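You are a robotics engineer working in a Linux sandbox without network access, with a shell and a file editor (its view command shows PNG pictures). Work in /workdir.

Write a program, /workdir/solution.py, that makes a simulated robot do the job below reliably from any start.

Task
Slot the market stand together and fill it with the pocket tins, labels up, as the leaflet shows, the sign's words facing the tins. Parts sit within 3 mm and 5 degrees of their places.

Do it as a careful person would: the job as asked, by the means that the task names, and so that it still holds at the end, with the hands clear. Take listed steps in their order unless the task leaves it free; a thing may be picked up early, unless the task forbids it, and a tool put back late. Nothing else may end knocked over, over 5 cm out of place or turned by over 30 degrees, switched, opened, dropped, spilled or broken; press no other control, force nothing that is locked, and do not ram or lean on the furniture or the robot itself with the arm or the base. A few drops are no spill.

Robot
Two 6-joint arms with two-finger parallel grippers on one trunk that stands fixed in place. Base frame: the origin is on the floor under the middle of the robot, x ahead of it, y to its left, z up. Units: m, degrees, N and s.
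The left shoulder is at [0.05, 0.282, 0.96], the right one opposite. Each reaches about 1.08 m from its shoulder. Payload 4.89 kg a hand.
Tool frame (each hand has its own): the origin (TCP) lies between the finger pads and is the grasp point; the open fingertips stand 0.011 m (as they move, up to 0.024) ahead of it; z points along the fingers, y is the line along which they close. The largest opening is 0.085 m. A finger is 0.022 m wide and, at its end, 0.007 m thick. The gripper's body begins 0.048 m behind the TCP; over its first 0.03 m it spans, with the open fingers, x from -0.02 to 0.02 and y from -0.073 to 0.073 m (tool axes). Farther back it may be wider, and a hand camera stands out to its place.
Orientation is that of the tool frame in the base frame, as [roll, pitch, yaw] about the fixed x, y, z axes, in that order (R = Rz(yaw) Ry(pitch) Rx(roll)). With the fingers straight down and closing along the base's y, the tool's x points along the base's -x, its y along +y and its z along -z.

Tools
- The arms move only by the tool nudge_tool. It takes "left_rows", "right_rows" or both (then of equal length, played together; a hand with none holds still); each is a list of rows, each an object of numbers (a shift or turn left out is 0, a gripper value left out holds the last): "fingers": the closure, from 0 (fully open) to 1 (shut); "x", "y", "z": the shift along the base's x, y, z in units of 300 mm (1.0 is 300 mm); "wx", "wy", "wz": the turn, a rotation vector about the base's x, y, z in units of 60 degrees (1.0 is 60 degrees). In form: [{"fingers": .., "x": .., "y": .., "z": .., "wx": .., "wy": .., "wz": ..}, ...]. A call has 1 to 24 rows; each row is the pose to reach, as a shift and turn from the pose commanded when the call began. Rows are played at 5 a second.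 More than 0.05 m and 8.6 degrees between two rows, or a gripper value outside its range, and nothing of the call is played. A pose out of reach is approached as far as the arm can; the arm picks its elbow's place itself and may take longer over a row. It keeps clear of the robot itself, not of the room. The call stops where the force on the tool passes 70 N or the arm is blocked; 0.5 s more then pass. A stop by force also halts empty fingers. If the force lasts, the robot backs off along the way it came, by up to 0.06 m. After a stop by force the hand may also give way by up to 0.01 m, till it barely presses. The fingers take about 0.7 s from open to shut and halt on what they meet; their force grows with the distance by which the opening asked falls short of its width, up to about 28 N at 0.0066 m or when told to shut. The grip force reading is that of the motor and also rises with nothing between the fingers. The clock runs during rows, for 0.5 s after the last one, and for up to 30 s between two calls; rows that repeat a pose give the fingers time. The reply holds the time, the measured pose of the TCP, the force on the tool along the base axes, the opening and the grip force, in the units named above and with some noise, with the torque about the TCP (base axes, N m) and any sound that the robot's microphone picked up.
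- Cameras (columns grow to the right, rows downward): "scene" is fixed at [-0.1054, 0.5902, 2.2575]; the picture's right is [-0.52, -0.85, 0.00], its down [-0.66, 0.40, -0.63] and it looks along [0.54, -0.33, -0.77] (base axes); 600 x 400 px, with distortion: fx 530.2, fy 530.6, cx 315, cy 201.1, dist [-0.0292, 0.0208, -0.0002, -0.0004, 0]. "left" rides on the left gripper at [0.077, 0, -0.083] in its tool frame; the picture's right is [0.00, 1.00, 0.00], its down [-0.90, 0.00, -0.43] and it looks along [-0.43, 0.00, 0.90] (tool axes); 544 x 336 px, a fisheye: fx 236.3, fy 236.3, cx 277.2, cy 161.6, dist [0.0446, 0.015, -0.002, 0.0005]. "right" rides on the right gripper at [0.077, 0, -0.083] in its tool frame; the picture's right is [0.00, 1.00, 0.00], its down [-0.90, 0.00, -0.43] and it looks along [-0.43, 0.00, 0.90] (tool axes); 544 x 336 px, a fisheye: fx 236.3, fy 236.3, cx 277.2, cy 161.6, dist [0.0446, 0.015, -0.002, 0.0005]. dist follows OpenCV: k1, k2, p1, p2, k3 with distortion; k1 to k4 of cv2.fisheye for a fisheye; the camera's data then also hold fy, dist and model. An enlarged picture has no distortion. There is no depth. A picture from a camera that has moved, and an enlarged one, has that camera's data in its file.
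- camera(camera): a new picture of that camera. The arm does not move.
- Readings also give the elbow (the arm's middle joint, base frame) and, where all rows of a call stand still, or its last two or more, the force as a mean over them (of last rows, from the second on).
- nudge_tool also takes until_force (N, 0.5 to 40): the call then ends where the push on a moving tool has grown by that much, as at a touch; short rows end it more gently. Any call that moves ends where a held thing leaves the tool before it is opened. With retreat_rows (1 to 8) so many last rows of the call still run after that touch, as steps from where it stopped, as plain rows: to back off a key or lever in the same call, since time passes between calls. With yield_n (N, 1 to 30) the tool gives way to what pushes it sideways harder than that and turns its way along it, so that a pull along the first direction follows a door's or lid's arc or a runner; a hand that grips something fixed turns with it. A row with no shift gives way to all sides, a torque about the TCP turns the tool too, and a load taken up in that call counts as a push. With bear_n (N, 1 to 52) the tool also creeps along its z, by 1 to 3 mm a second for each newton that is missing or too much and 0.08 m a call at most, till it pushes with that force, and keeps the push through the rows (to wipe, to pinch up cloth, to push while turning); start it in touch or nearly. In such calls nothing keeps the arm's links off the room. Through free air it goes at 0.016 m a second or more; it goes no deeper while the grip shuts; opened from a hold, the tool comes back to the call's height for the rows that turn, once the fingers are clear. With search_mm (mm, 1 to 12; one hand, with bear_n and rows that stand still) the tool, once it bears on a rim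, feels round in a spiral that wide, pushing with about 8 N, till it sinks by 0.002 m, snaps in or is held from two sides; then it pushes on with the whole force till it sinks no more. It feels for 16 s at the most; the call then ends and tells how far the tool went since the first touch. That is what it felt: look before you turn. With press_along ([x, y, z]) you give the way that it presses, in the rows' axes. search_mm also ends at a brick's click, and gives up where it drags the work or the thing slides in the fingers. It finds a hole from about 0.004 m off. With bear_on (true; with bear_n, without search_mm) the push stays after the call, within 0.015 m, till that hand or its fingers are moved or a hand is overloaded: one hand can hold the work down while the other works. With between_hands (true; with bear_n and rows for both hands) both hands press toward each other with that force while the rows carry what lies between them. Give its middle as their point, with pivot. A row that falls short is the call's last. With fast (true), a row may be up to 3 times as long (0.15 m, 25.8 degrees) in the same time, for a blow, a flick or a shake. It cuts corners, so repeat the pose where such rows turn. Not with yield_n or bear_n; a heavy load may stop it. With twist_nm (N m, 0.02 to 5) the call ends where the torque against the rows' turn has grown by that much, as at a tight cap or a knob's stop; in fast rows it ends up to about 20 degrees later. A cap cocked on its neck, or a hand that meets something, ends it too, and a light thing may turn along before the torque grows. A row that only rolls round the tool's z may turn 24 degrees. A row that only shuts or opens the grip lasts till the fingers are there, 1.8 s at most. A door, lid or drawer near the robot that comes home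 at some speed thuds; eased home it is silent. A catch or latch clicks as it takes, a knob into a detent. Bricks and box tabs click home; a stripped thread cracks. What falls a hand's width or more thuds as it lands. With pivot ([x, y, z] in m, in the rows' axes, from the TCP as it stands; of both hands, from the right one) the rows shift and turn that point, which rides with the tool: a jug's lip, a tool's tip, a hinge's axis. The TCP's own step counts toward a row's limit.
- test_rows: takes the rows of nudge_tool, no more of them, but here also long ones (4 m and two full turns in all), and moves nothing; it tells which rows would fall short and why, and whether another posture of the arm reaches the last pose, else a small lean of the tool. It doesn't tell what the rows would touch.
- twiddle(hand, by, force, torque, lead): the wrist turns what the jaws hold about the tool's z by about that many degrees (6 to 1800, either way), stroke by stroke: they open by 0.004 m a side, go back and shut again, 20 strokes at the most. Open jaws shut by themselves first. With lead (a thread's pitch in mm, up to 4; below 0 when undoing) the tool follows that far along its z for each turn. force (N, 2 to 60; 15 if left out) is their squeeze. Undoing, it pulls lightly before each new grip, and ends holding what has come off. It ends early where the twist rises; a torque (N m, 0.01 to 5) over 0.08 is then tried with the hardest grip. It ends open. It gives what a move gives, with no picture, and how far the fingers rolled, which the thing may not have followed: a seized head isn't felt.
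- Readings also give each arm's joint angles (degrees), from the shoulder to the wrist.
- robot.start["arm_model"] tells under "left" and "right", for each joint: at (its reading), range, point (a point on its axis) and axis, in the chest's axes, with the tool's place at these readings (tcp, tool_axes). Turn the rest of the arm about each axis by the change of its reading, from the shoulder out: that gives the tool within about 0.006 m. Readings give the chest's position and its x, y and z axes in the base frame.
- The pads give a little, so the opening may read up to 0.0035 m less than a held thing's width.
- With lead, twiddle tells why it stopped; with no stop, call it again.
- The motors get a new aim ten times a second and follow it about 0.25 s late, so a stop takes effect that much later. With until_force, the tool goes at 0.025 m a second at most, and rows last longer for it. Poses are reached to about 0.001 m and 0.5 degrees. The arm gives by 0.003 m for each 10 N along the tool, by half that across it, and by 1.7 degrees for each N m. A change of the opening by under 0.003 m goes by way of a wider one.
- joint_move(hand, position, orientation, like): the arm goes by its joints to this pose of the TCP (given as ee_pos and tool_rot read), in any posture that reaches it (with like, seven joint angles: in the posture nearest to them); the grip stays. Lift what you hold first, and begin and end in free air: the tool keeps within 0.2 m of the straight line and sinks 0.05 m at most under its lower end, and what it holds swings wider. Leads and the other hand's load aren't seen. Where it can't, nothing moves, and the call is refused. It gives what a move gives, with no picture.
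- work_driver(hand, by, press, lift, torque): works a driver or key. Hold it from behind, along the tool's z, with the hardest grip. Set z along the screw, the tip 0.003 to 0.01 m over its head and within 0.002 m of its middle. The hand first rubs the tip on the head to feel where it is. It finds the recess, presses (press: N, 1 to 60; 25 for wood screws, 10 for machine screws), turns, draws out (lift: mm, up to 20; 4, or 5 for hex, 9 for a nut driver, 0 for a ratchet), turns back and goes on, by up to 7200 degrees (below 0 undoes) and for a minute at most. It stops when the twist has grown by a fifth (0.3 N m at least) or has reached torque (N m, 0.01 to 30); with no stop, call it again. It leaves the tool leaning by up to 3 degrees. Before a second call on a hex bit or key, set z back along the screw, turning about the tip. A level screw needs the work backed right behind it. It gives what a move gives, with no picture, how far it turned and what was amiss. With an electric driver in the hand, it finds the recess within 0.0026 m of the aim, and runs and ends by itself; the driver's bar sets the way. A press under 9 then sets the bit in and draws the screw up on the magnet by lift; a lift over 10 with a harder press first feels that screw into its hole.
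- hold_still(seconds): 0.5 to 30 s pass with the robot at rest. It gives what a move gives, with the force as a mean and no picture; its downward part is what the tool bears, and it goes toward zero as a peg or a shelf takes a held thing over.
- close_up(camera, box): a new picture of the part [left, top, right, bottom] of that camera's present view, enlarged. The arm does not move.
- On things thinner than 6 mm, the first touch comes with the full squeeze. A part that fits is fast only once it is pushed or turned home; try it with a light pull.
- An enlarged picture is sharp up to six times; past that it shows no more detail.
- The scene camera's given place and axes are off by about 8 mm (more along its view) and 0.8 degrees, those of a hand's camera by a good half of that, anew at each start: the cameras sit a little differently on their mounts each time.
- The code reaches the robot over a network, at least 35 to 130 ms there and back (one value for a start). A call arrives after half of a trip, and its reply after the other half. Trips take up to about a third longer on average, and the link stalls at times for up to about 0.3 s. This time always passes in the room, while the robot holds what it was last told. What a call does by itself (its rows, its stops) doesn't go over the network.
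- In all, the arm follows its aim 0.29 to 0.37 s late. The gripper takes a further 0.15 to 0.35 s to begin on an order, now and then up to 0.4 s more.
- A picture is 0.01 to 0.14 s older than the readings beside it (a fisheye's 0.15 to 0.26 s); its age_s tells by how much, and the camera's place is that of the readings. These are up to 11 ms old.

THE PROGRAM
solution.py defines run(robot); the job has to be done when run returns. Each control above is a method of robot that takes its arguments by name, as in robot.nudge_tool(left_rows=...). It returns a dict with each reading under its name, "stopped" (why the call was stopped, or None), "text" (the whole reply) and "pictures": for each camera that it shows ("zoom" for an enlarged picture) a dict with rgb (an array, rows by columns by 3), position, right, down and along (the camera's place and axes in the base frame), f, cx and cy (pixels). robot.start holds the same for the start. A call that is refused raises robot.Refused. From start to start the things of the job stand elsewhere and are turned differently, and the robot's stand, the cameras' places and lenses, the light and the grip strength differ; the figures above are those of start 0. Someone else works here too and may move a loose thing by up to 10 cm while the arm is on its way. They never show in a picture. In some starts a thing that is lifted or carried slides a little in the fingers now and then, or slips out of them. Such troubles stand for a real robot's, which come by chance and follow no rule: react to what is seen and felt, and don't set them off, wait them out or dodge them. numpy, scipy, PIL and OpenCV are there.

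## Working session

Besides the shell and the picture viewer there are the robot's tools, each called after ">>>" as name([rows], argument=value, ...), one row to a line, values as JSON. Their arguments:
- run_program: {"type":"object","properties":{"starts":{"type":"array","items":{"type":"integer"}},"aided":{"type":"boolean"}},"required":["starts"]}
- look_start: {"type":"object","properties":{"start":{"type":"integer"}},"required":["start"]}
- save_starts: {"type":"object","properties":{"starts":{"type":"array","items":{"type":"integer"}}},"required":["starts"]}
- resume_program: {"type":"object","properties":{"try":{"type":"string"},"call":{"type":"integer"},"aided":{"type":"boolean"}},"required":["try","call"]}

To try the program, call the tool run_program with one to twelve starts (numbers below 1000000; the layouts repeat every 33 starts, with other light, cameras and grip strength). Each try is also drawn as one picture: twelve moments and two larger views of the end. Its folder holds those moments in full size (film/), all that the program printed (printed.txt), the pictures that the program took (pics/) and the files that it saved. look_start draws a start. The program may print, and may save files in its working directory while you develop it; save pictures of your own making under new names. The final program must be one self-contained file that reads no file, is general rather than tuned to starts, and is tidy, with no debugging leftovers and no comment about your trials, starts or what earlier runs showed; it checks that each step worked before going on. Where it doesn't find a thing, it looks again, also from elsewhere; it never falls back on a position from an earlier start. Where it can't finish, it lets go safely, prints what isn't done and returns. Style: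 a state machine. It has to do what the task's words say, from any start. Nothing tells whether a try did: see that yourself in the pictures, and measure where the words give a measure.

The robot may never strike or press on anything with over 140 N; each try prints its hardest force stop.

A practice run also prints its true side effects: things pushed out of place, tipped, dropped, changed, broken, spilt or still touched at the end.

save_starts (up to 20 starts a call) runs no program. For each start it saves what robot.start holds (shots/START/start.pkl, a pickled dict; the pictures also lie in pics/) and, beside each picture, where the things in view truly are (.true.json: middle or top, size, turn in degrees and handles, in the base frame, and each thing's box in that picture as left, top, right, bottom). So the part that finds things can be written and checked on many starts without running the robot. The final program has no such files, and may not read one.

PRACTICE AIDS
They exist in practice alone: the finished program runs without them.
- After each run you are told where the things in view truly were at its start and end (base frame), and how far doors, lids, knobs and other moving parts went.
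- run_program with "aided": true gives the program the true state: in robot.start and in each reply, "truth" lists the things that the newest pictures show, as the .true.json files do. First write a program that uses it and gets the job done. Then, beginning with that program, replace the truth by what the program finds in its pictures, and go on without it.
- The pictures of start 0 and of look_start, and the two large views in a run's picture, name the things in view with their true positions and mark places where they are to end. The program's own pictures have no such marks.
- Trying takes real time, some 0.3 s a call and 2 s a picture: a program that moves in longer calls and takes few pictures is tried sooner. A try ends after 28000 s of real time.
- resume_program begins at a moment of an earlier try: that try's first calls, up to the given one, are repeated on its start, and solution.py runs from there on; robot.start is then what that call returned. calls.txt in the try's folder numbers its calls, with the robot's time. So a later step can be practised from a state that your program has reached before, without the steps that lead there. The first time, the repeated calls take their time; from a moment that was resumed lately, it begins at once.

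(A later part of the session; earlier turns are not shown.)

>>> run_program(starts=[1500,2731,4119,6654,8802,15007,26338,51190,83461,170925,355072,764540])

```text
start 1500: the program ran to its end; ended at 717 s after 332 calls; force stops 0; side effects: none; picture: runs/044_start1500/film.png
truly, at the start (base frame, m): stand plinth middle [0.888, -0.048, 0.751], turned -90.0 degrees; stepped side middle [0.887, -0.418, 0.825], turned -90.0 degrees; stepped side middle [0.887, -0.47, 0.825], turned -90.0 degrees; tin shelf middle [0.867, 0.357, 0.762], turned 8.0 degrees; calendula pocket tin middle [0.79, -0.229, 0.758], turned -51.0 degrees; calendula pocket tin middle [0.719, -0.165, 0.749], turned 175.0 degrees; calendula pocket tin middle [0.87, -0.284, 0.758], turned -152.0 degrees; tin shelf middle [0.878, 0.28, 0.762], turned 8.0 degrees; comfrey pocket tin middle [0.712, -0.263, 0.749], turned -109.0 degrees; comfrey pocket tin middle [0.883, -0.36, 0.758], turned 47.0 degrees; comfrey pocket tin middle [0.72, -0.349, 0.749], turned 106.0 degrees; tin shelf middle [0.89, 0.203, 0.762], turned 8.0 degrees; lavender pocket tin middle [0.718, -0.05, 0.749], turned 132.0 degrees; lavender pocket tin middle [0.783, -0.31, 0.758], turned -93.0 degrees; lavender pocket tin middle [0.963, -0.36, 0.758], turned -176.0 degrees; green sign middle [0.9, 0.134, 0.78], turned 8.0 degrees
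truly, at the end (base frame, m): stand plinth middle [0.888, -0.048, 0.751], turned -90.0 degrees; stepped side middle [0.895, 0.05, 0.824], turned -90.0 degrees; stepped side middle [0.894, -0.146, 0.824], turned -90.0 degrees; tin shelf middle [0.823, -0.048, 0.787], turned -90.0 degrees; calendula pocket tin middle [0.823, -0.049, 0.797], turned -36.0 degrees; calendula pocket tin middle [0.822, 0.012, 0.797], turned 174.0 degrees; calendula pocket tin middle [0.822, -0.109, 0.797], turned -152.0 degrees; tin shelf middle [0.881, -0.048, 0.817], turned -90.0 degrees; comfrey pocket tin middle [0.88, 0.011, 0.827], turned -94.0 degrees; comfrey pocket tin middle [0.881, -0.109, 0.827], turned 62.0 degrees; comfrey pocket tin middle [0.881, -0.049, 0.827], turned 136.0 degrees; tin shelf middle [0.939, -0.048, 0.847], turned 90.0 degrees; lavender pocket tin middle [0.939, -0.048, 0.857], turned 132.0 degrees; lavender pocket tin middle [0.94, 0.012, 0.857], turned -78.0 degrees; lavender pocket tin middle [0.938, -0.108, 0.857], turned -161.0 degrees; green sign middle [0.982, -0.049, 0.899], turned -90.0 degrees
The stand is assembled and filled.

start 2731: the program ran to its end; ended at 703 s after 339 calls; force stops 0; side effects: none; picture: runs/044_start2731/film.png
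truly, at the start (base frame, m): stand plinth middle [0.838, 0.002, 0.751], turned -90.0 degrees; stepped side middle [0.837, -0.368, 0.825], turned -90.0 degrees; stepped side middle [0.837, -0.42, 0.825], turned -90.0 degrees; tin shelf middle [0.834, 0.41, 0.762], turned -4.0 degrees; calendula pocket tin middle [0.813, -0.236, 0.758], turned -11.0 degrees; calendula pocket tin middle [0.648, 0.027, 0.749], turned -54.0 degrees; calendula pocket tin middle [0.913, -0.19, 0.758], turned -16.0 degrees; tin shelf middle [0.829, 0.332, 0.762], turned -4.0 degrees; comfrey pocket tin middle [0.753, -0.19, 0.758], turned 10.0 degrees; comfrey pocket tin middle [0.69, -0.339, 0.756], turned -119.0 degrees; comfrey pocket tin middle [0.913, -0.25, 0.758], turned 84.0 degrees; tin shelf middle [0.824, 0.254, 0.762], turned -4.0 degrees; lavender pocket tin middle [0.661, -0.27, 0.749], turned 168.0 degrees; lavender pocket tin middle [0.775, -0.315, 0.758], turned -2.0 degrees; lavender pocket tin middle [0.667, -0.134, 0.749], turned -100.0 degrees; green sign middle [0.819, 0.184, 0.78], turned -4.0 degrees
truly, at the end (base frame, m): stand plinth middle [0.838, 0.002, 0.751], turned -90.0 degrees; stepped side middle [0.845, 0.1, 0.824], turned -90.0 degrees; stepped side middle [0.845, -0.096, 0.824], turned -90.0 degrees; tin shelf middle [0.773, 0.002, 0.787], turned -90.0 degrees; calendula pocket tin middle [0.772, 0.001, 0.797], turned 3.0 degrees; calendula pocket tin middle [0.774, 0.062, 0.797], turned -54.0 degrees; calendula pocket tin middle [0.773, -0.058, 0.797], turned -31.0 degrees; tin shelf middle [0.832, 0.002, 0.817], turned -90.0 degrees; comfrey pocket tin middle [0.831, 0.002, 0.827], turned 25.0 degrees; comfrey pocket tin middle [0.832, 0.062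, 0.827], turned -106.0 degrees; comfrey pocket tin middle [0.831, -0.058, 0.827], turned 84.0 degrees; tin shelf middle [0.89, 0.002, 0.847], turned -90.0 degrees; lavender pocket tin middle [0.89, 0.062, 0.857], turned -177.0 degrees; lavender pocket tin middle [0.888, -0.058, 0.857], turned 13.0 degrees; lavender pocket tin middle [0.891, 0.002, 0.857], turned -100.0 degrees; green sign middle [0.932, 0.001, 0.899], turned -90.0 degrees
The stand is assembled and filled.

start 4119: the program ran to its end; ended at 731 s after 334 calls; force stops 0; side effects: none; picture: runs/044_start4119/film.png
truly, at the start (base frame, m): stand plinth middle [0.888, 0.002, 0.751], turned -90.0 degrees; stepped side middle [0.887, -0.368, 0.825], turned -90.0 degrees; stepped side middle [0.887, -0.42, 0.825], turned -90.0 degrees; tin shelf middle [0.854, 0.408, 0.762], turned 4.0 degrees; calendula pocket tin middle [0.702, -0.279, 0.749], turned 59.0 degrees; calendula pocket tin middle [0.778, -0.205, 0.758], turned 15.0 degrees; calendula pocket tin middle [0.963, -0.19, 0.758], turned -16.0 degrees; tin shelf middle [0.86, 0.33, 0.762], turned 4.0 degrees; comfrey pocket tin middle [0.741, -0.389, 0.756], turned -49.0 degrees; comfrey pocket tin middle [0.707, -0.148, 0.749], turned 53.0 degrees; comfrey pocket tin middle [0.963, -0.25, 0.758], turned 84.0 degrees; tin shelf middle [0.866, 0.252, 0.762], turned 4.0 degrees; lavender pocket tin middle [0.883, -0.19, 0.758], turned 110.0 degrees; lavender pocket tin middle [0.691, 0.043, 0.749], turned 92.0 degrees; lavender pocket tin middle [0.963, -0.31, 0.758], turned -176.0 degrees; green sign middle [0.871, 0.182, 0.78], turned 4.0 degrees
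truly, at the end (base frame, m): stand plinth middle [0.888, 0.002, 0.751], turned -90.0 degrees; stepped side middle [0.896, 0.1, 0.824], turned -90.0 degrees; stepped side middle [0.895, -0.096, 0.824], turned -90.0 degrees; tin shelf middle [0.824, 0.002, 0.787], turned -90.0 degrees; calendula pocket tin middle [0.823, 0.062, 0.797], turned 74.0 degrees; calendula pocket tin middle [0.823, 0.002, 0.797], turned 30.0 degrees; calendula pocket tin middle [0.824, -0.058, 0.797], turned -31.0 degrees; tin shelf middle [0.883, 0.002, 0.817], turned -90.0 degrees; comfrey pocket tin middle [0.883, 0.063, 0.827], turned -16.0 degrees; comfrey pocket tin middle [0.882, 0.002, 0.827], turned 53.0 degrees; comfrey pocket tin middle [0.881, -0.058, 0.827], turned 69.0 degrees; tin shelf middle [0.94, 0.002, 0.847], turned -90.0 degrees; lavender pocket tin middle [0.94, 0.001, 0.857], turned 125.0 degrees; lavender pocket tin middle [0.941, 0.061, 0.857], turned 107.0 degrees; lavender pocket tin middle [0.939, -0.058, 0.857], turned -161.0 degrees; green sign middle [0.983, 0.001, 0.899], turned -90.0 degrees
The stand is assembled and filled.

start 6654: the program ran to its end; ended at 681 s after 318 calls; force stops 0; side effects: none; picture: runs/044_start6654/film.png
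truly, at the start (base frame, m): stand plinth middle [0.838, -0.048, 0.751], turned -90.0 degrees; stepped side middle [0.837, -0.418, 0.825], turned -90.0 degrees; stepped side middle [0.837, -0.47, 0.825], turned -90.0 degrees; tin shelf middle [0.82, 0.34, 0.762], turned -4.0 degrees; calendula pocket tin middle [0.825, -0.273, 0.758], turned -168.0 degrees; calendula pocket tin middle [0.646, -0.085, 0.749], turned -37.0 degrees; calendula pocket tin middle [0.913, -0.24, 0.758], turned -16.0 degrees; tin shelf middle [0.814, 0.262, 0.762], turned -4.0 degrees; comfrey pocket tin middle [0.678, -0.169, 0.749], turned -9.0 degrees; comfrey pocket tin middle [0.643, -0.328, 0.749], turned -25.0 degrees; comfrey pocket tin middle [0.913, -0.3, 0.758], turned 84.0 degrees; tin shelf middle [0.809, 0.185, 0.762], turned -4.0 degrees; lavender pocket tin middle [1.014, -0.32, 0.749], turned 35.0 degrees; lavender pocket tin middle [0.745, -0.211, 0.758], turned -172.0 degrees; lavender pocket tin middle [0.747, -0.292, 0.758], turned 57.0 degrees; green sign middle [0.804, 0.115, 0.78], turned -4.0 degrees
truly, at the end (base frame, m): stand plinth middle [0.838, -0.048, 0.751], turned -90.0 degrees; stepped side middle [0.845, 0.05, 0.824], turned -90.0 degrees; stepped side middle [0.845, -0.146, 0.824], turned -90.0 degrees; tin shelf middle [0.774, -0.048, 0.787], turned -90.0 degrees; calendula pocket tin middle [0.774, -0.048, 0.797], turned -153.0 degrees; calendula pocket tin middle [0.774, 0.012, 0.797], turned -37.0 degrees; calendula pocket tin middle [0.775, -0.108, 0.797], turned -46.0 degrees; tin shelf middle [0.832, -0.047, 0.817], turned -90.0 degrees; comfrey pocket tin middle [0.833, -0.047, 0.827], turned 6.0 degrees; comfrey pocket tin middle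 [0.832, 0.013, 0.827], turned -11.0 degrees; comfrey pocket tin middle [0.832, -0.107, 0.827], turned 84.0 degrees; tin shelf middle [0.89, -0.048, 0.847], turned -90.0 degrees; lavender pocket tin middle [0.891, -0.108, 0.857], turned 50.0 degrees; lavender pocket tin middle [0.891, -0.048, 0.857], turned 173.0 degrees; lavender pocket tin middle [0.89, 0.013, 0.857], turned 72.0 degrees; green sign middle [0.933, -0.049, 0.899], turned -90.0 degrees
The stand is assembled and filled.

start 8802: the program ran to its end; ended at 681 s after 312 calls; force stops 0; side effects: none; picture: runs/044_start8802/film.png
truly, at the start (base frame, m): stand plinth middle [0.888, 0.002, 0.751], turned -90.0 degrees; stepped side middle [0.887, -0.368, 0.825], turned -90.0 degrees; stepped side middle [0.887, -0.42, 0.825], turned -90.0 degrees; tin shelf middle [0.854, 0.4, 0.762], turned 6.0 degrees; calendula pocket tin middle [0.883, -0.25, 0.758], turned -90.0 degrees; calendula pocket tin middle [0.702, -0.374, 0.749], turned 78.0 degrees; calendula pocket tin middle [0.963, -0.19, 0.758], turned -16.0 degrees; tin shelf middle [0.862, 0.323, 0.762], turned 6.0 degrees; comfrey pocket tin middle [0.85, -0.179, 0.758], turned -89.0 degrees; comfrey pocket tin middle [0.805, -0.27, 0.758], turned 50.0 degrees; comfrey pocket tin middle [0.963, -0.25, 0.758], turned 84.0 degrees; tin shelf middle [0.871, 0.245, 0.762], turned 6.0 degrees; lavender pocket tin middle [0.741, -0.216, 0.756], turned 90.0 degrees; lavender pocket tin middle [0.693, -0.142, 0.749], turned -51.0 degrees; lavender pocket tin middle [0.963, -0.31, 0.758], turned -176.0 degrees; green sign middle [0.879, 0.176, 0.78], turned 6.0 degrees
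truly, at the end (base frame, m): stand plinth middle [0.888, 0.002, 0.751], turned -90.0 degrees; stepped side middle [0.896, 0.1, 0.824], turned -90.0 degrees; stepped side middle [0.896, -0.096, 0.824], turned -90.0 degrees; tin shelf middle [0.825, 0.002, 0.787], turned -90.0 degrees; calendula pocket tin middle [0.825, 0.002, 0.797], turned -75.0 degrees; calendula pocket tin middle [0.824, 0.062, 0.797], turned 108.0 degrees; calendula pocket tin middle [0.824, -0.058, 0.797], turned -31.0 degrees; tin shelf middle [0.883, 0.002, 0.817], turned -90.0 degrees; comfrey pocket tin middle [0.882, 0.002, 0.827], turned -74.0 degrees; comfrey pocket tin middle [0.883, 0.062, 0.827], turned 65.0 degrees; comfrey pocket tin middle [0.883, -0.058, 0.827], turned 69.0 degrees; tin shelf middle [0.941, 0.002, 0.847], turned -90.0 degrees; lavender pocket tin middle [0.94, 0.002, 0.857], turned 105.0 degrees; lavender pocket tin middle [0.941, 0.062, 0.857], turned -51.0 degrees; lavender pocket tin middle [0.941, -0.058, 0.857], turned -161.0 degrees; green sign middle [0.983, 0.001, 0.899], turned -90.0 degrees
The stand is assembled and filled.

start 15007: the program ran to its end; ended at 724 s after 340 calls; force stops 0; side effects: none; picture: runs/044_start15007/film.png
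truly, at the start (base frame, m): stand plinth middle [0.838, 0.002, 0.751], turned -90.0 degrees; stepped side middle [0.837, -0.368, 0.825], turned -90.0 degrees; stepped side middle [0.837, -0.42, 0.825], turned -90.0 degrees; tin shelf middle [0.834, 0.41, 0.762], turned -4.0 degrees; calendula pocket tin middle [0.813, -0.236, 0.758], turned -11.0 degrees; calendula pocket tin middle [0.648, 0.027, 0.749], turned -54.0 degrees; calendula pocket tin middle [0.913, -0.19, 0.758], turned -16.0 degrees; tin shelf middle [0.829, 0.332, 0.762], turned -4.0 degrees; comfrey pocket tin middle [0.753, -0.19, 0.758], turned 10.0 degrees; comfrey pocket tin middle [0.69, -0.339, 0.756], turned -119.0 degrees; comfrey pocket tin middle [0.913, -0.25, 0.758], turned 84.0 degrees; tin shelf middle [0.824, 0.254, 0.762], turned -4.0 degrees; lavender pocket tin middle [0.661, -0.27, 0.749], turned 168.0 degrees; lavender pocket tin middle [0.775, -0.315, 0.758], turned -2.0 degrees; lavender pocket tin middle [0.667, -0.134, 0.749], turned -100.0 degrees; green sign middle [0.819, 0.184, 0.78], turned -4.0 degrees
truly, at the end (base frame, m): stand plinth middle [0.838, 0.002, 0.751], turned -90.0 degrees; stepped side middle [0.846, 0.1, 0.824], turned -90.0 degrees; stepped side middle [0.845, -0.096, 0.824], turned -90.0 degrees; tin shelf middle [0.774, 0.002, 0.787], turned -90.0 degrees; calendula pocket tin middle [0.773, 0.002, 0.797], turned 4.0 degrees; calendula pocket tin middle [0.775, 0.063, 0.797], turned -54.0 degrees; calendula pocket tin middle [0.773, -0.057, 0.797], turned -31.0 degrees; tin shelf middle [0.833, 0.002, 0.817], turned -90.0 degrees; comfrey pocket tin middle [0.832, 0.002, 0.827], turned 22.0 degrees; comfrey pocket tin middle [0.833, 0.062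, 0.827], turned -104.0 degrees; comfrey pocket tin middle [0.833, -0.058, 0.827], turned 99.0 degrees; tin shelf middle [0.891, 0.003, 0.847], turned -90.0 degrees; lavender pocket tin middle [0.891, 0.064, 0.857], turned -177.0 degrees; lavender pocket tin middle [0.89, -0.058, 0.857], turned -2.0 degrees; lavender pocket tin middle [0.892, 0.004, 0.857], turned -100.0 degrees; green sign middle [0.933, 0.001, 0.899], turned -90.0 degrees
The stand is assembled and filled.

start 26338: the program ran to its end; ended at 687 s after 333 calls; force stops 0; side effects: none; picture: runs/044_start26338/film.png
truly, at the start (base frame, m): stand plinth middle [0.838, -0.048, 0.751], turned -90.0 degrees; stepped side middle [0.837, -0.418, 0.825], turned -90.0 degrees; stepped side middle [0.837, -0.47, 0.825], turned -90.0 degrees; tin shelf middle [0.824, 0.336, 0.762], turned -3.0 degrees; calendula pocket tin middle [0.659, -0.035, 0.749], turned -77.0 degrees; calendula pocket tin middle [0.713, -0.373, 0.758], turned 120.0 degrees; calendula pocket tin middle [0.913, -0.24, 0.758], turned -16.0 degrees; tin shelf middle [0.82, 0.258, 0.762], turned -3.0 degrees; comfrey pocket tin middle [0.753, -0.24, 0.758], turned 10.0 degrees; comfrey pocket tin middle [0.833, -0.36, 0.758], turned 47.0 degrees; comfrey pocket tin middle [1.011, -0.361, 0.749], turned -67.0 degrees; tin shelf middle [0.816, 0.18, 0.762], turned -3.0 degrees; lavender pocket tin middle [0.833, -0.24, 0.758], turned 110.0 degrees; lavender pocket tin middle [0.661, -0.242, 0.749], turned 110.0 degrees; lavender pocket tin middle [0.673, -0.136, 0.749], turned -64.0 degrees; green sign middle [0.813, 0.11, 0.78], turned -3.0 degrees
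truly, at the end (base frame, m): stand plinth middle [0.838, -0.048, 0.751], turned -90.0 degrees; stepped side middle [0.846, 0.05, 0.824], turned -90.0 degrees; stepped side middle [0.846, -0.146, 0.824], turned -90.0 degrees; tin shelf middle [0.775, -0.048, 0.787], turned -90.0 degrees; calendula pocket tin middle [0.776, -0.048, 0.797], turned -77.0 degrees; calendula pocket tin middle [0.774, 0.011, 0.797], turned 150.0 degrees; calendula pocket tin middle [0.775, -0.108, 0.797], turned -46.0 degrees; tin shelf middle [0.833, -0.048, 0.817], turned -90.0 degrees; comfrey pocket tin middle [0.832, 0.012, 0.827], turned 25.0 degrees; comfrey pocket tin middle [0.833, -0.047, 0.827], turned 77.0 degrees; comfrey pocket tin middle [0.831, -0.108, 0.827], turned -53.0 degrees; tin shelf middle [0.891, -0.048, 0.847], turned -90.0 degrees; lavender pocket tin middle [0.892, -0.108, 0.857], turned 95.0 degrees; lavender pocket tin middle [0.889, 0.011, 0.857], turned 125.0 degrees; lavender pocket tin middle [0.89, -0.048, 0.857], turned -64.0 degrees; green sign middle [0.933, -0.049, 0.899], turned -90.0 degrees
The stand is assembled and filled.

start 51190: the program ran to its end; ended at 760 s after 350 calls; force stops 0; side effects: none; picture: runs/044_start51190/film.png
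truly, at the start (base frame, m): stand plinth middle [0.838, -0.048, 0.751], turned -90.0 degrees; stepped side middle [0.837, -0.418, 0.825], turned -90.0 degrees; stepped side middle [0.837, -0.47, 0.825], turned -90.0 degrees; tin shelf middle [0.833, 0.356, 0.762], turned 0.0 degrees; calendula pocket tin middle [0.752, -0.34, 0.758], turned -131.0 degrees; calendula pocket tin middle [0.639, -0.344, 0.749], turned -80.0 degrees; calendula pocket tin middle [0.664, -0.18, 0.749], turned 60.0 degrees; tin shelf middle [0.833, 0.278, 0.762], turned 0.0 degrees; comfrey pocket tin middle [0.793, -0.22, 0.758], turned 118.0 degrees; comfrey pocket tin middle [0.833, -0.36, 0.758], turned 47.0 degrees; comfrey pocket tin middle [0.913, -0.3, 0.758], turned 84.0 degrees; tin shelf middle [0.833, 0.2, 0.762], turned 0.0 degrees; lavender pocket tin middle [0.654, -0.258, 0.749], turned 147.0 degrees; lavender pocket tin middle [0.692, -0.437, 0.757], turned 61.0 degrees; lavender pocket tin middle [1.01, -0.405, 0.749], turned 5.0 degrees; green sign middle [0.833, 0.13, 0.78], turned 0.0 degrees
truly, at the end (base frame, m): stand plinth middle [0.838, -0.048, 0.751], turned -90.0 degrees; stepped side middle [0.846, 0.05, 0.824], turned -90.0 degrees; stepped side middle [0.845, -0.146, 0.824], turned -90.0 degrees; tin shelf middle [0.774, -0.048, 0.787], turned -90.0 degrees; calendula pocket tin middle [0.772, -0.048, 0.797], turned -101.0 degrees; calendula pocket tin middle [0.772, -0.108, 0.797], turned -50.0 degrees; calendula pocket tin middle [0.773, 0.012, 0.797], turned 75.0 degrees; tin shelf middle [0.832, -0.048, 0.817], turned -90.0 degrees; comfrey pocket tin middle [0.831, -0.049, 0.827], turned 117.0 degrees; comfrey pocket tin middle [0.832, 0.011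, 0.827], turned 77.0 degrees; comfrey pocket tin middle [0.831, -0.108, 0.827], turned 84.0 degrees; tin shelf middle [0.89, -0.048, 0.847], turned -91.0 degrees; lavender pocket tin middle [0.891, 0.012, 0.857], turned 163.0 degrees; lavender pocket tin middle [0.891, -0.048, 0.857], turned 91.0 degrees; lavender pocket tin middle [0.89, -0.109, 0.857], turned 20.0 degrees; green sign middle [0.933, -0.049, 0.899], turned -90.0 degrees
The stand is assembled and filled.

start 83461: the program ran to its end; ended at 712 s after 321 calls; force stops 0; side effects: none; picture: runs/044_start83461/film.png
truly, at the start (base frame, m): stand plinth middle [0.838, -0.048, 0.751], turned -90.0 degrees; stepped side middle [0.837, -0.418, 0.825], turned -90.0 degrees; stepped side middle [0.837, -0.47, 0.825], turned -90.0 degrees; tin shelf middle [0.824, 0.335, 0.762], turned -3.0 degrees; calendula pocket tin middle [0.659, -0.036, 0.749], turned -77.0 degrees; calendula pocket tin middle [0.713, -0.373, 0.758], turned 120.0 degrees; calendula pocket tin middle [0.913, -0.24, 0.758], turned -16.0 degrees; tin shelf middle [0.82, 0.257, 0.762], turned -3.0 degrees; comfrey pocket tin middle [0.753, -0.24, 0.758], turned 10.0 degrees; comfrey pocket tin middle [0.833, -0.36, 0.758], turned 47.0 degrees; comfrey pocket tin middle [1.011, -0.361, 0.749], turned -67.0 degrees; tin shelf middle [0.816, 0.18, 0.762], turned -3.0 degrees; lavender pocket tin middle [0.833, -0.24, 0.758], turned 110.0 degrees; lavender pocket tin middle [0.661, -0.242, 0.749], turned 110.0 degrees; lavender pocket tin middle [0.672, -0.136, 0.749], turned -64.0 degrees; green sign middle [0.813, 0.11, 0.78], turned -3.0 degrees
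truly, at the end (base frame, m): stand plinth middle [0.838, -0.048, 0.751], turned -90.0 degrees; stepped side middle [0.845, 0.05, 0.824], turned -90.0 degrees; stepped side middle [0.844, -0.146, 0.824], turned -90.0 degrees; tin shelf middle [0.774, -0.049, 0.787], turned -90.0 degrees; calendula pocket tin middle [0.774, -0.048, 0.797], turned -77.0 degrees; calendula pocket tin middle [0.773, 0.011, 0.797], turned 147.0 degrees; calendula pocket tin middle [0.774, -0.109, 0.797], turned -46.0 degrees; tin shelf middle [0.832, -0.048, 0.817], turned -90.0 degrees; comfrey pocket tin middle [0.832, 0.011, 0.827], turned 25.0 degrees; comfrey pocket tin middle [0.831, -0.049, 0.827], turned 76.0 degrees; comfrey pocket tin middle [0.832, -0.109, 0.827], turned -52.0 degrees; tin shelf middle [0.889, -0.048, 0.847], turned -90.0 degrees; lavender pocket tin middle [0.889, -0.108, 0.857], turned 95.0 degrees; lavender pocket tin middle [0.888, 0.011, 0.857], turned 125.0 degrees; lavender pocket tin middle [0.889, -0.048, 0.857], turned -64.0 degrees; green sign middle [0.932, -0.049, 0.899], turned -90.0 degrees
The stand is assembled and filled.

start 170925: the program ran to its end; ended at 722 s after 344 calls; force stops 0; side effects: none; picture: runs/044_start170925/film.png
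truly, at the start (base frame, m): stand plinth middle [0.838, 0.002, 0.751], turned -90.0 degrees; stepped side middle [0.837, -0.368, 0.825], turned -90.0 degrees; stepped side middle [0.837, -0.42, 0.825], turned -90.0 degrees; tin shelf middle [0.833, 0.411, 0.762], turned -7.0 degrees; calendula pocket tin middle [0.833, -0.25, 0.758], turned -90.0 degrees; calendula pocket tin middle [0.662, -0.288, 0.749], turned -156.0 degrees; calendula pocket tin middle [0.913, -0.19, 0.758], turned -16.0 degrees; tin shelf middle [0.824, 0.333, 0.762], turned -7.0 degrees; comfrey pocket tin middle [0.664, 0.104, 0.749], turned -67.0 degrees; comfrey pocket tin middle [0.655, -0.385, 0.749], turned 97.0 degrees; comfrey pocket tin middle [0.659, -0.143, 0.749], turned 67.0 degrees; tin shelf middle [0.814, 0.256, 0.762], turned -7.0 degrees; lavender pocket tin middle [0.782, -0.174, 0.758], turned -18.0 degrees; lavender pocket tin middle [0.76, -0.294, 0.758], turned 160.0 degrees; lavender pocket tin middle [0.913, -0.31, 0.758], turned -176.0 degrees; green sign middle [0.806, 0.186, 0.78], turned -7.0 degrees
truly, at the end (base frame, m): stand plinth middle [0.838, 0.002, 0.751], turned -90.0 degrees; stepped side middle [0.845, 0.1, 0.824], turned -90.0 degrees; stepped side middle [0.844, -0.096, 0.824], turned -90.0 degrees; tin shelf middle [0.774, 0.002, 0.787], turned -90.0 degrees; calendula pocket tin middle [0.773, 0.002, 0.797], turned -75.0 degrees; calendula pocket tin middle [0.774, 0.063, 0.797], turned -141.0 degrees; calendula pocket tin middle [0.775, -0.057, 0.797], turned -31.0 degrees; tin shelf middle [0.832, 0.002, 0.817], turned -90.0 degrees; comfrey pocket tin middle [0.832, -0.058, 0.827], turned -68.0 degrees; comfrey pocket tin middle [0.831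, 0.061, 0.827], turned 127.0 degrees; comfrey pocket tin middle [0.832, 0.001, 0.827], turned 67.0 degrees; tin shelf middle [0.89, 0.002, 0.847], turned -90.0 degrees; lavender pocket tin middle [0.89, 0.002, 0.857], turned 1.0 degrees; lavender pocket tin middle [0.889, 0.063, 0.857], turned 175.0 degrees; lavender pocket tin middle [0.89, -0.057, 0.857], turned -175.0 degrees; green sign middle [0.931, 0.001, 0.899], turned -90.0 degrees
The stand is assembled and filled.

start 355072: the program ran to its end; ended at 703 s after 335 calls; force stops 0; side effects: none; picture: runs/044_start355072/film.png
truly, at the start (base frame, m): stand plinth middle [0.838, 0.002, 0.751], turned -90.0 degrees; stepped side middle [0.837, -0.368, 0.825], turned -90.0 degrees; stepped side middle [0.837, -0.42, 0.825], turned -90.0 degrees; tin shelf middle [0.834, 0.409, 0.762], turned -4.0 degrees; calendula pocket tin middle [0.813, -0.236, 0.758], turned -11.0 degrees; calendula pocket tin middle [0.648, 0.027, 0.749], turned -54.0 degrees; calendula pocket tin middle [0.913, -0.19, 0.758], turned -16.0 degrees; tin shelf middle [0.829, 0.331, 0.762], turned -4.0 degrees; comfrey pocket tin middle [0.753, -0.19, 0.758], turned 10.0 degrees; comfrey pocket tin middle [0.69, -0.339, 0.756], turned -119.0 degrees; comfrey pocket tin middle [0.913, -0.25, 0.758], turned 84.0 degrees; tin shelf middle [0.824, 0.254, 0.762], turned -4.0 degrees; lavender pocket tin middle [0.661, -0.27, 0.749], turned 168.0 degrees; lavender pocket tin middle [0.775, -0.315, 0.758], turned -2.0 degrees; lavender pocket tin middle [0.667, -0.134, 0.749], turned -100.0 degrees; green sign middle [0.819, 0.184, 0.78], turned -4.0 degrees
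truly, at the end (base frame, m): stand plinth middle [0.838, 0.002, 0.751], turned -90.0 degrees; stepped side middle [0.846, 0.1, 0.824], turned -90.0 degrees; stepped side middle [0.845, -0.096, 0.824], turned -90.0 degrees; tin shelf middle [0.775, 0.002, 0.787], turned -90.0 degrees; calendula pocket tin middle [0.774, 0.002, 0.797], turned 3.0 degrees; calendula pocket tin middle [0.775, 0.063, 0.797], turned -54.0 degrees; calendula pocket tin middle [0.773, -0.058, 0.797], turned -31.0 degrees; tin shelf middle [0.833, 0.002, 0.817], turned -90.0 degrees; comfrey pocket tin middle [0.833, 0.002, 0.827], turned 25.0 degrees; comfrey pocket tin middle [0.832, 0.062, 0.827], turned -105.0 degrees; comfrey pocket tin middle [0.833, -0.058, 0.827], turned 101.0 degrees; tin shelf middle [0.891, 0.002, 0.847], turned -90.0 degrees; lavender pocket tin middle [0.892, 0.062, 0.857], turned -177.0 degrees; lavender pocket tin middle [0.891, -0.058, 0.857], turned 13.0 degrees; lavender pocket tin middle [0.891, 0.002, 0.857], turned -100.0 degrees; green sign middle [0.932, 0.001, 0.899], turned -90.0 degrees
The stand is assembled and filled.

start 764540: the program ran to its end; ended at 713 s after 326 calls; force stops 0; side effects: none; picture: runs/044_start764540/film.png
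truly, at the start (base frame, m): stand plinth middle [0.838, 0.002, 0.751], turned -90.0 degrees; stepped side middle [0.837, -0.368, 0.825], turned -90.0 degrees; stepped side middle [0.837, -0.42, 0.825], turned -90.0 degrees; tin shelf middle [0.803, 0.411, 0.762], turned 8.0 degrees; calendula pocket tin middle [0.815, -0.197, 0.758], turned -136.0 degrees; calendula pocket tin middle [0.663, -0.332, 0.749], turned -164.0 degrees; calendula pocket tin middle [0.913, -0.19, 0.758], turned -16.0 degrees; tin shelf middle [0.813, 0.334, 0.762], turned 8.0 degrees; comfrey pocket tin middle [0.659, -0.001, 0.749], turned -66.0 degrees; comfrey pocket tin middle [0.833, -0.31, 0.758], turned 47.0 degrees; comfrey pocket tin middle [0.913, -0.25, 0.758], turned 84.0 degrees; tin shelf middle [0.824, 0.257, 0.762], turned 8.0 degrees; lavender pocket tin middle [0.666, -0.133, 0.749], turned 153.0 degrees; lavender pocket tin middle [0.75, -0.322, 0.758], turned -122.0 degrees; lavender pocket tin middle [1.012, -0.32, 0.749], turned 47.0 degrees; green sign middle [0.833, 0.187, 0.78], turned 8.0 degrees
truly, at the end (base frame, m): stand plinth middle [0.838, 0.002, 0.751], turned -90.0 degrees; stepped side middle [0.846, 0.1, 0.824], turned -90.0 degrees; stepped side middle [0.846, -0.096, 0.824], turned -90.0 degrees; tin shelf middle [0.775, 0.002, 0.787], turned -90.0 degrees; calendula pocket tin middle [0.774, 0.001, 0.797], turned -128.0 degrees; calendula pocket tin middle [0.776, 0.061, 0.797], turned -149.0 degrees; calendula pocket tin middle [0.774, -0.057, 0.797], turned -31.0 degrees; tin shelf middle [0.833, 0.001, 0.817], turned -90.0 degrees; comfrey pocket tin middle [0.833, 0.061, 0.827], turned -66.0 degrees; comfrey pocket tin middle [0.833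, 0.001, 0.827], turned 58.0 degrees; comfrey pocket tin middle [0.833, -0.058, 0.827], turned 99.0 degrees; tin shelf middle [0.891, 0.001, 0.847], turned -90.0 degrees; lavender pocket tin middle [0.891, 0.061, 0.857], turned 153.0 degrees; lavender pocket tin middle [0.892, 0.001, 0.857], turned -77.0 degrees; lavender pocket tin middle [0.891, -0.059, 0.857], turned 62.0 degrees; green sign middle [0.932, 0.001, 0.899], turned -90.0 degrees
The stand is assembled and filled.
```

View /workdir/runs/044_start51190/film.png

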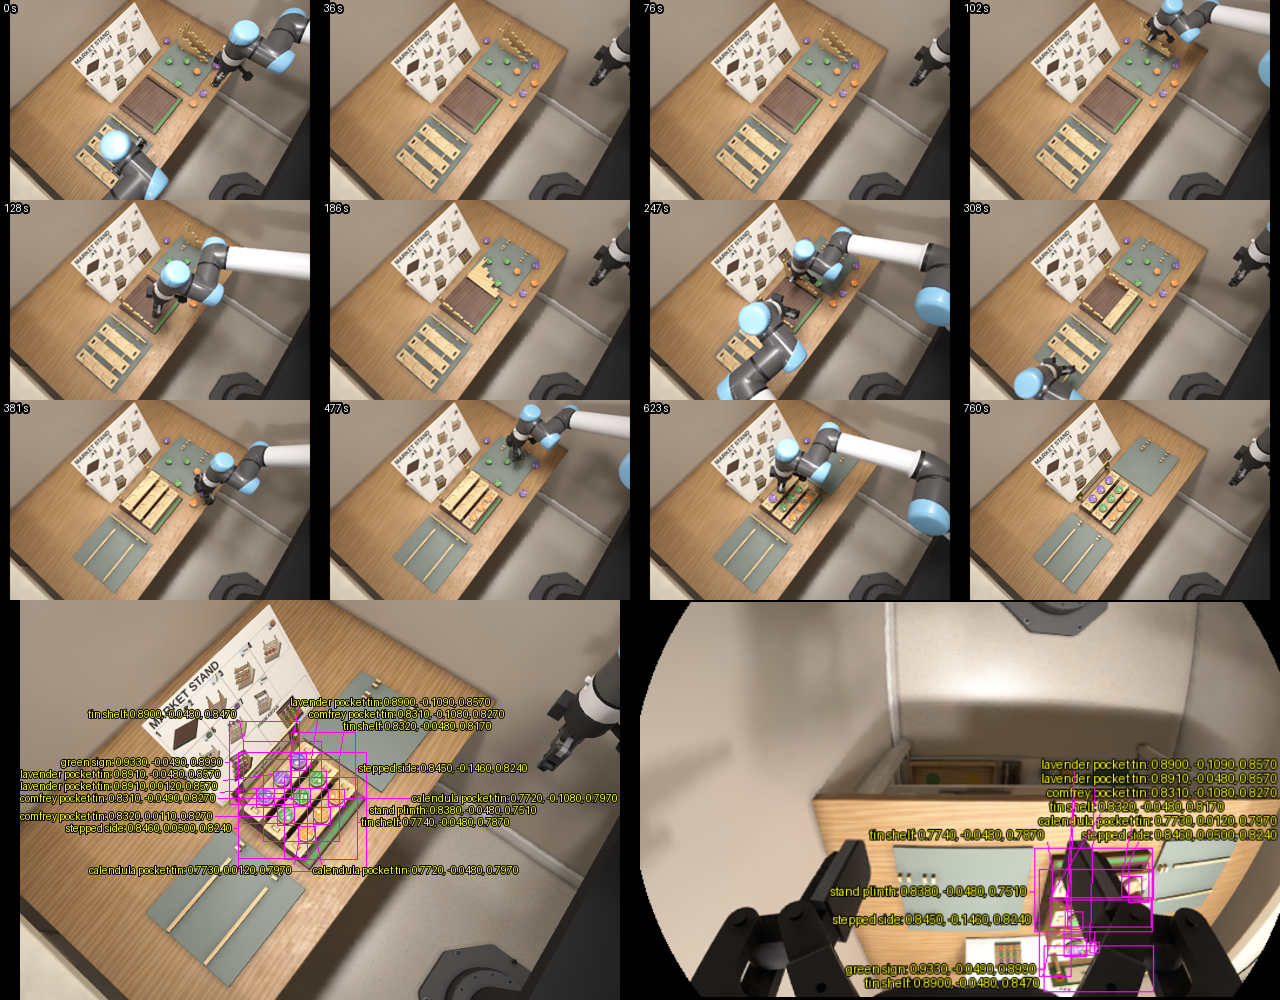

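```bash
cd /workdir && python3 -c "print([s%33 for s in (3305,6614,9917,13230,16508,19810,23112,26428,29732,33001,36309,39620)])"; head -c 900 runs/044_start51190/calls.txt; echo; cat sm.py | head -30
```

```text
[5, 14, 17, 30, 8, 10, 12, 28, 32, 1, 9, 20]
1 11.1 s nudge_tool
2 13.3 s nudge_tool
3 13.3 s close_up
4 19.8 s nudge_tool
5 19.9 s close_up
6 23.4 s nudge_tool
7 23.4 s close_up
8 27.6 s nudge_tool
9 27.6 s close_up
10 31.3 s nudge_tool
11 31.4 s close_up
12 36.0 s nudge_tool
13 39.7 s nudge_tool
14 39.8 s close_up
15 43.5 s nudge_tool
16 43.5 s close_up
17 47.5 s nudge_tool
18 47.5 s close_up
19 51.4 s nudge_tool
20 51.4 s close_up
21 56.0 s nudge_tool
22 59.5 s nudge_tool
23 59.5 s close_up
24 63.0 s nudge_tool
25 63.0 s close_up
26 67.3 s nudge_tool
27 67.4 s close_up
28 71.4 s nudge_tool
29 71.5 s close_up
30 75.8 s nudge_tool
31 78.8 s nudge_tool
32 78.9 s close_up
33 83.3 s nudge_tool
34 86.4 s nudge_tool
35 86.4 s close_up
36 91.0 s nudge_tool
37 91.0 s close_up
38 94.0 s nudge_tool
39 96.4 s nudge_tool
40 98.3 s nudge_tool
41 100.5 s nudge_tool
42 102.0 s nudge_tool
43 106.3 s nudge_tool
44 107.7 s nudge_tool
45 107.8 s cl
# sm.py RUNPREFIX : one-line summaries and anything unusual in the logs
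import sys,glob,re
for d in sorted(glob.glob('/workdir/runs/%s*'%sys.argv[1])):
    try: L=[l[2:] for l in open(d+'/log.txt').read().split('\n') if l[:1] in '01' and l]
    except Exception as e: print(d,'no log'); continue
    st=[l.split('== ')[1] for l in L if ' == ' in l]
    pecks=[]; 
    for l in L:
        if ' carry ' in l: pecks.append(0)
        if ' peck ' in l: pecks[-1]+=1
    print(d.split('/')[-1],'pecks',''.join(str(p) if p<10 else '(%d)'%p for p in pecks),{k:st.count(k) for k in('SEARCH','RECOVER','CHOOSE','ALIGN','REVIEW') if st.count(k)!={'CHOOSE':16,'ALIGN':15,'REVIEW':1}.get(k,0)},L[-1])
    for l in L:
        odd=any(k in l for k in('HALTED','SOUND','review','cost inf'))
        m=re.search(r'in hand \[([^\]]*)\] \[([^\]]*)\]',l)
        if m and (max(abs(float(x)) for x in m[1].split())>2.5 or max(abs(float(x)) for x in m[2].split())>2.5): odd=True
        m=re.search(r'(inspect|approach) .*\] \[[^\]]*\]\W+(?:np.float64\()?([0-9.]+)',l)
        if m and m[1]=='inspect' and float(m[2])<.6: odd=True
        if 'inspect None' in l or 'inspect False' in l or (' grasp ' in l and 'None' not in l): odd=True
        if odd: print('    ',re.sub(r' +',' ',l.replace('np.float64','').replace('np.int64',''))[:170])
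```

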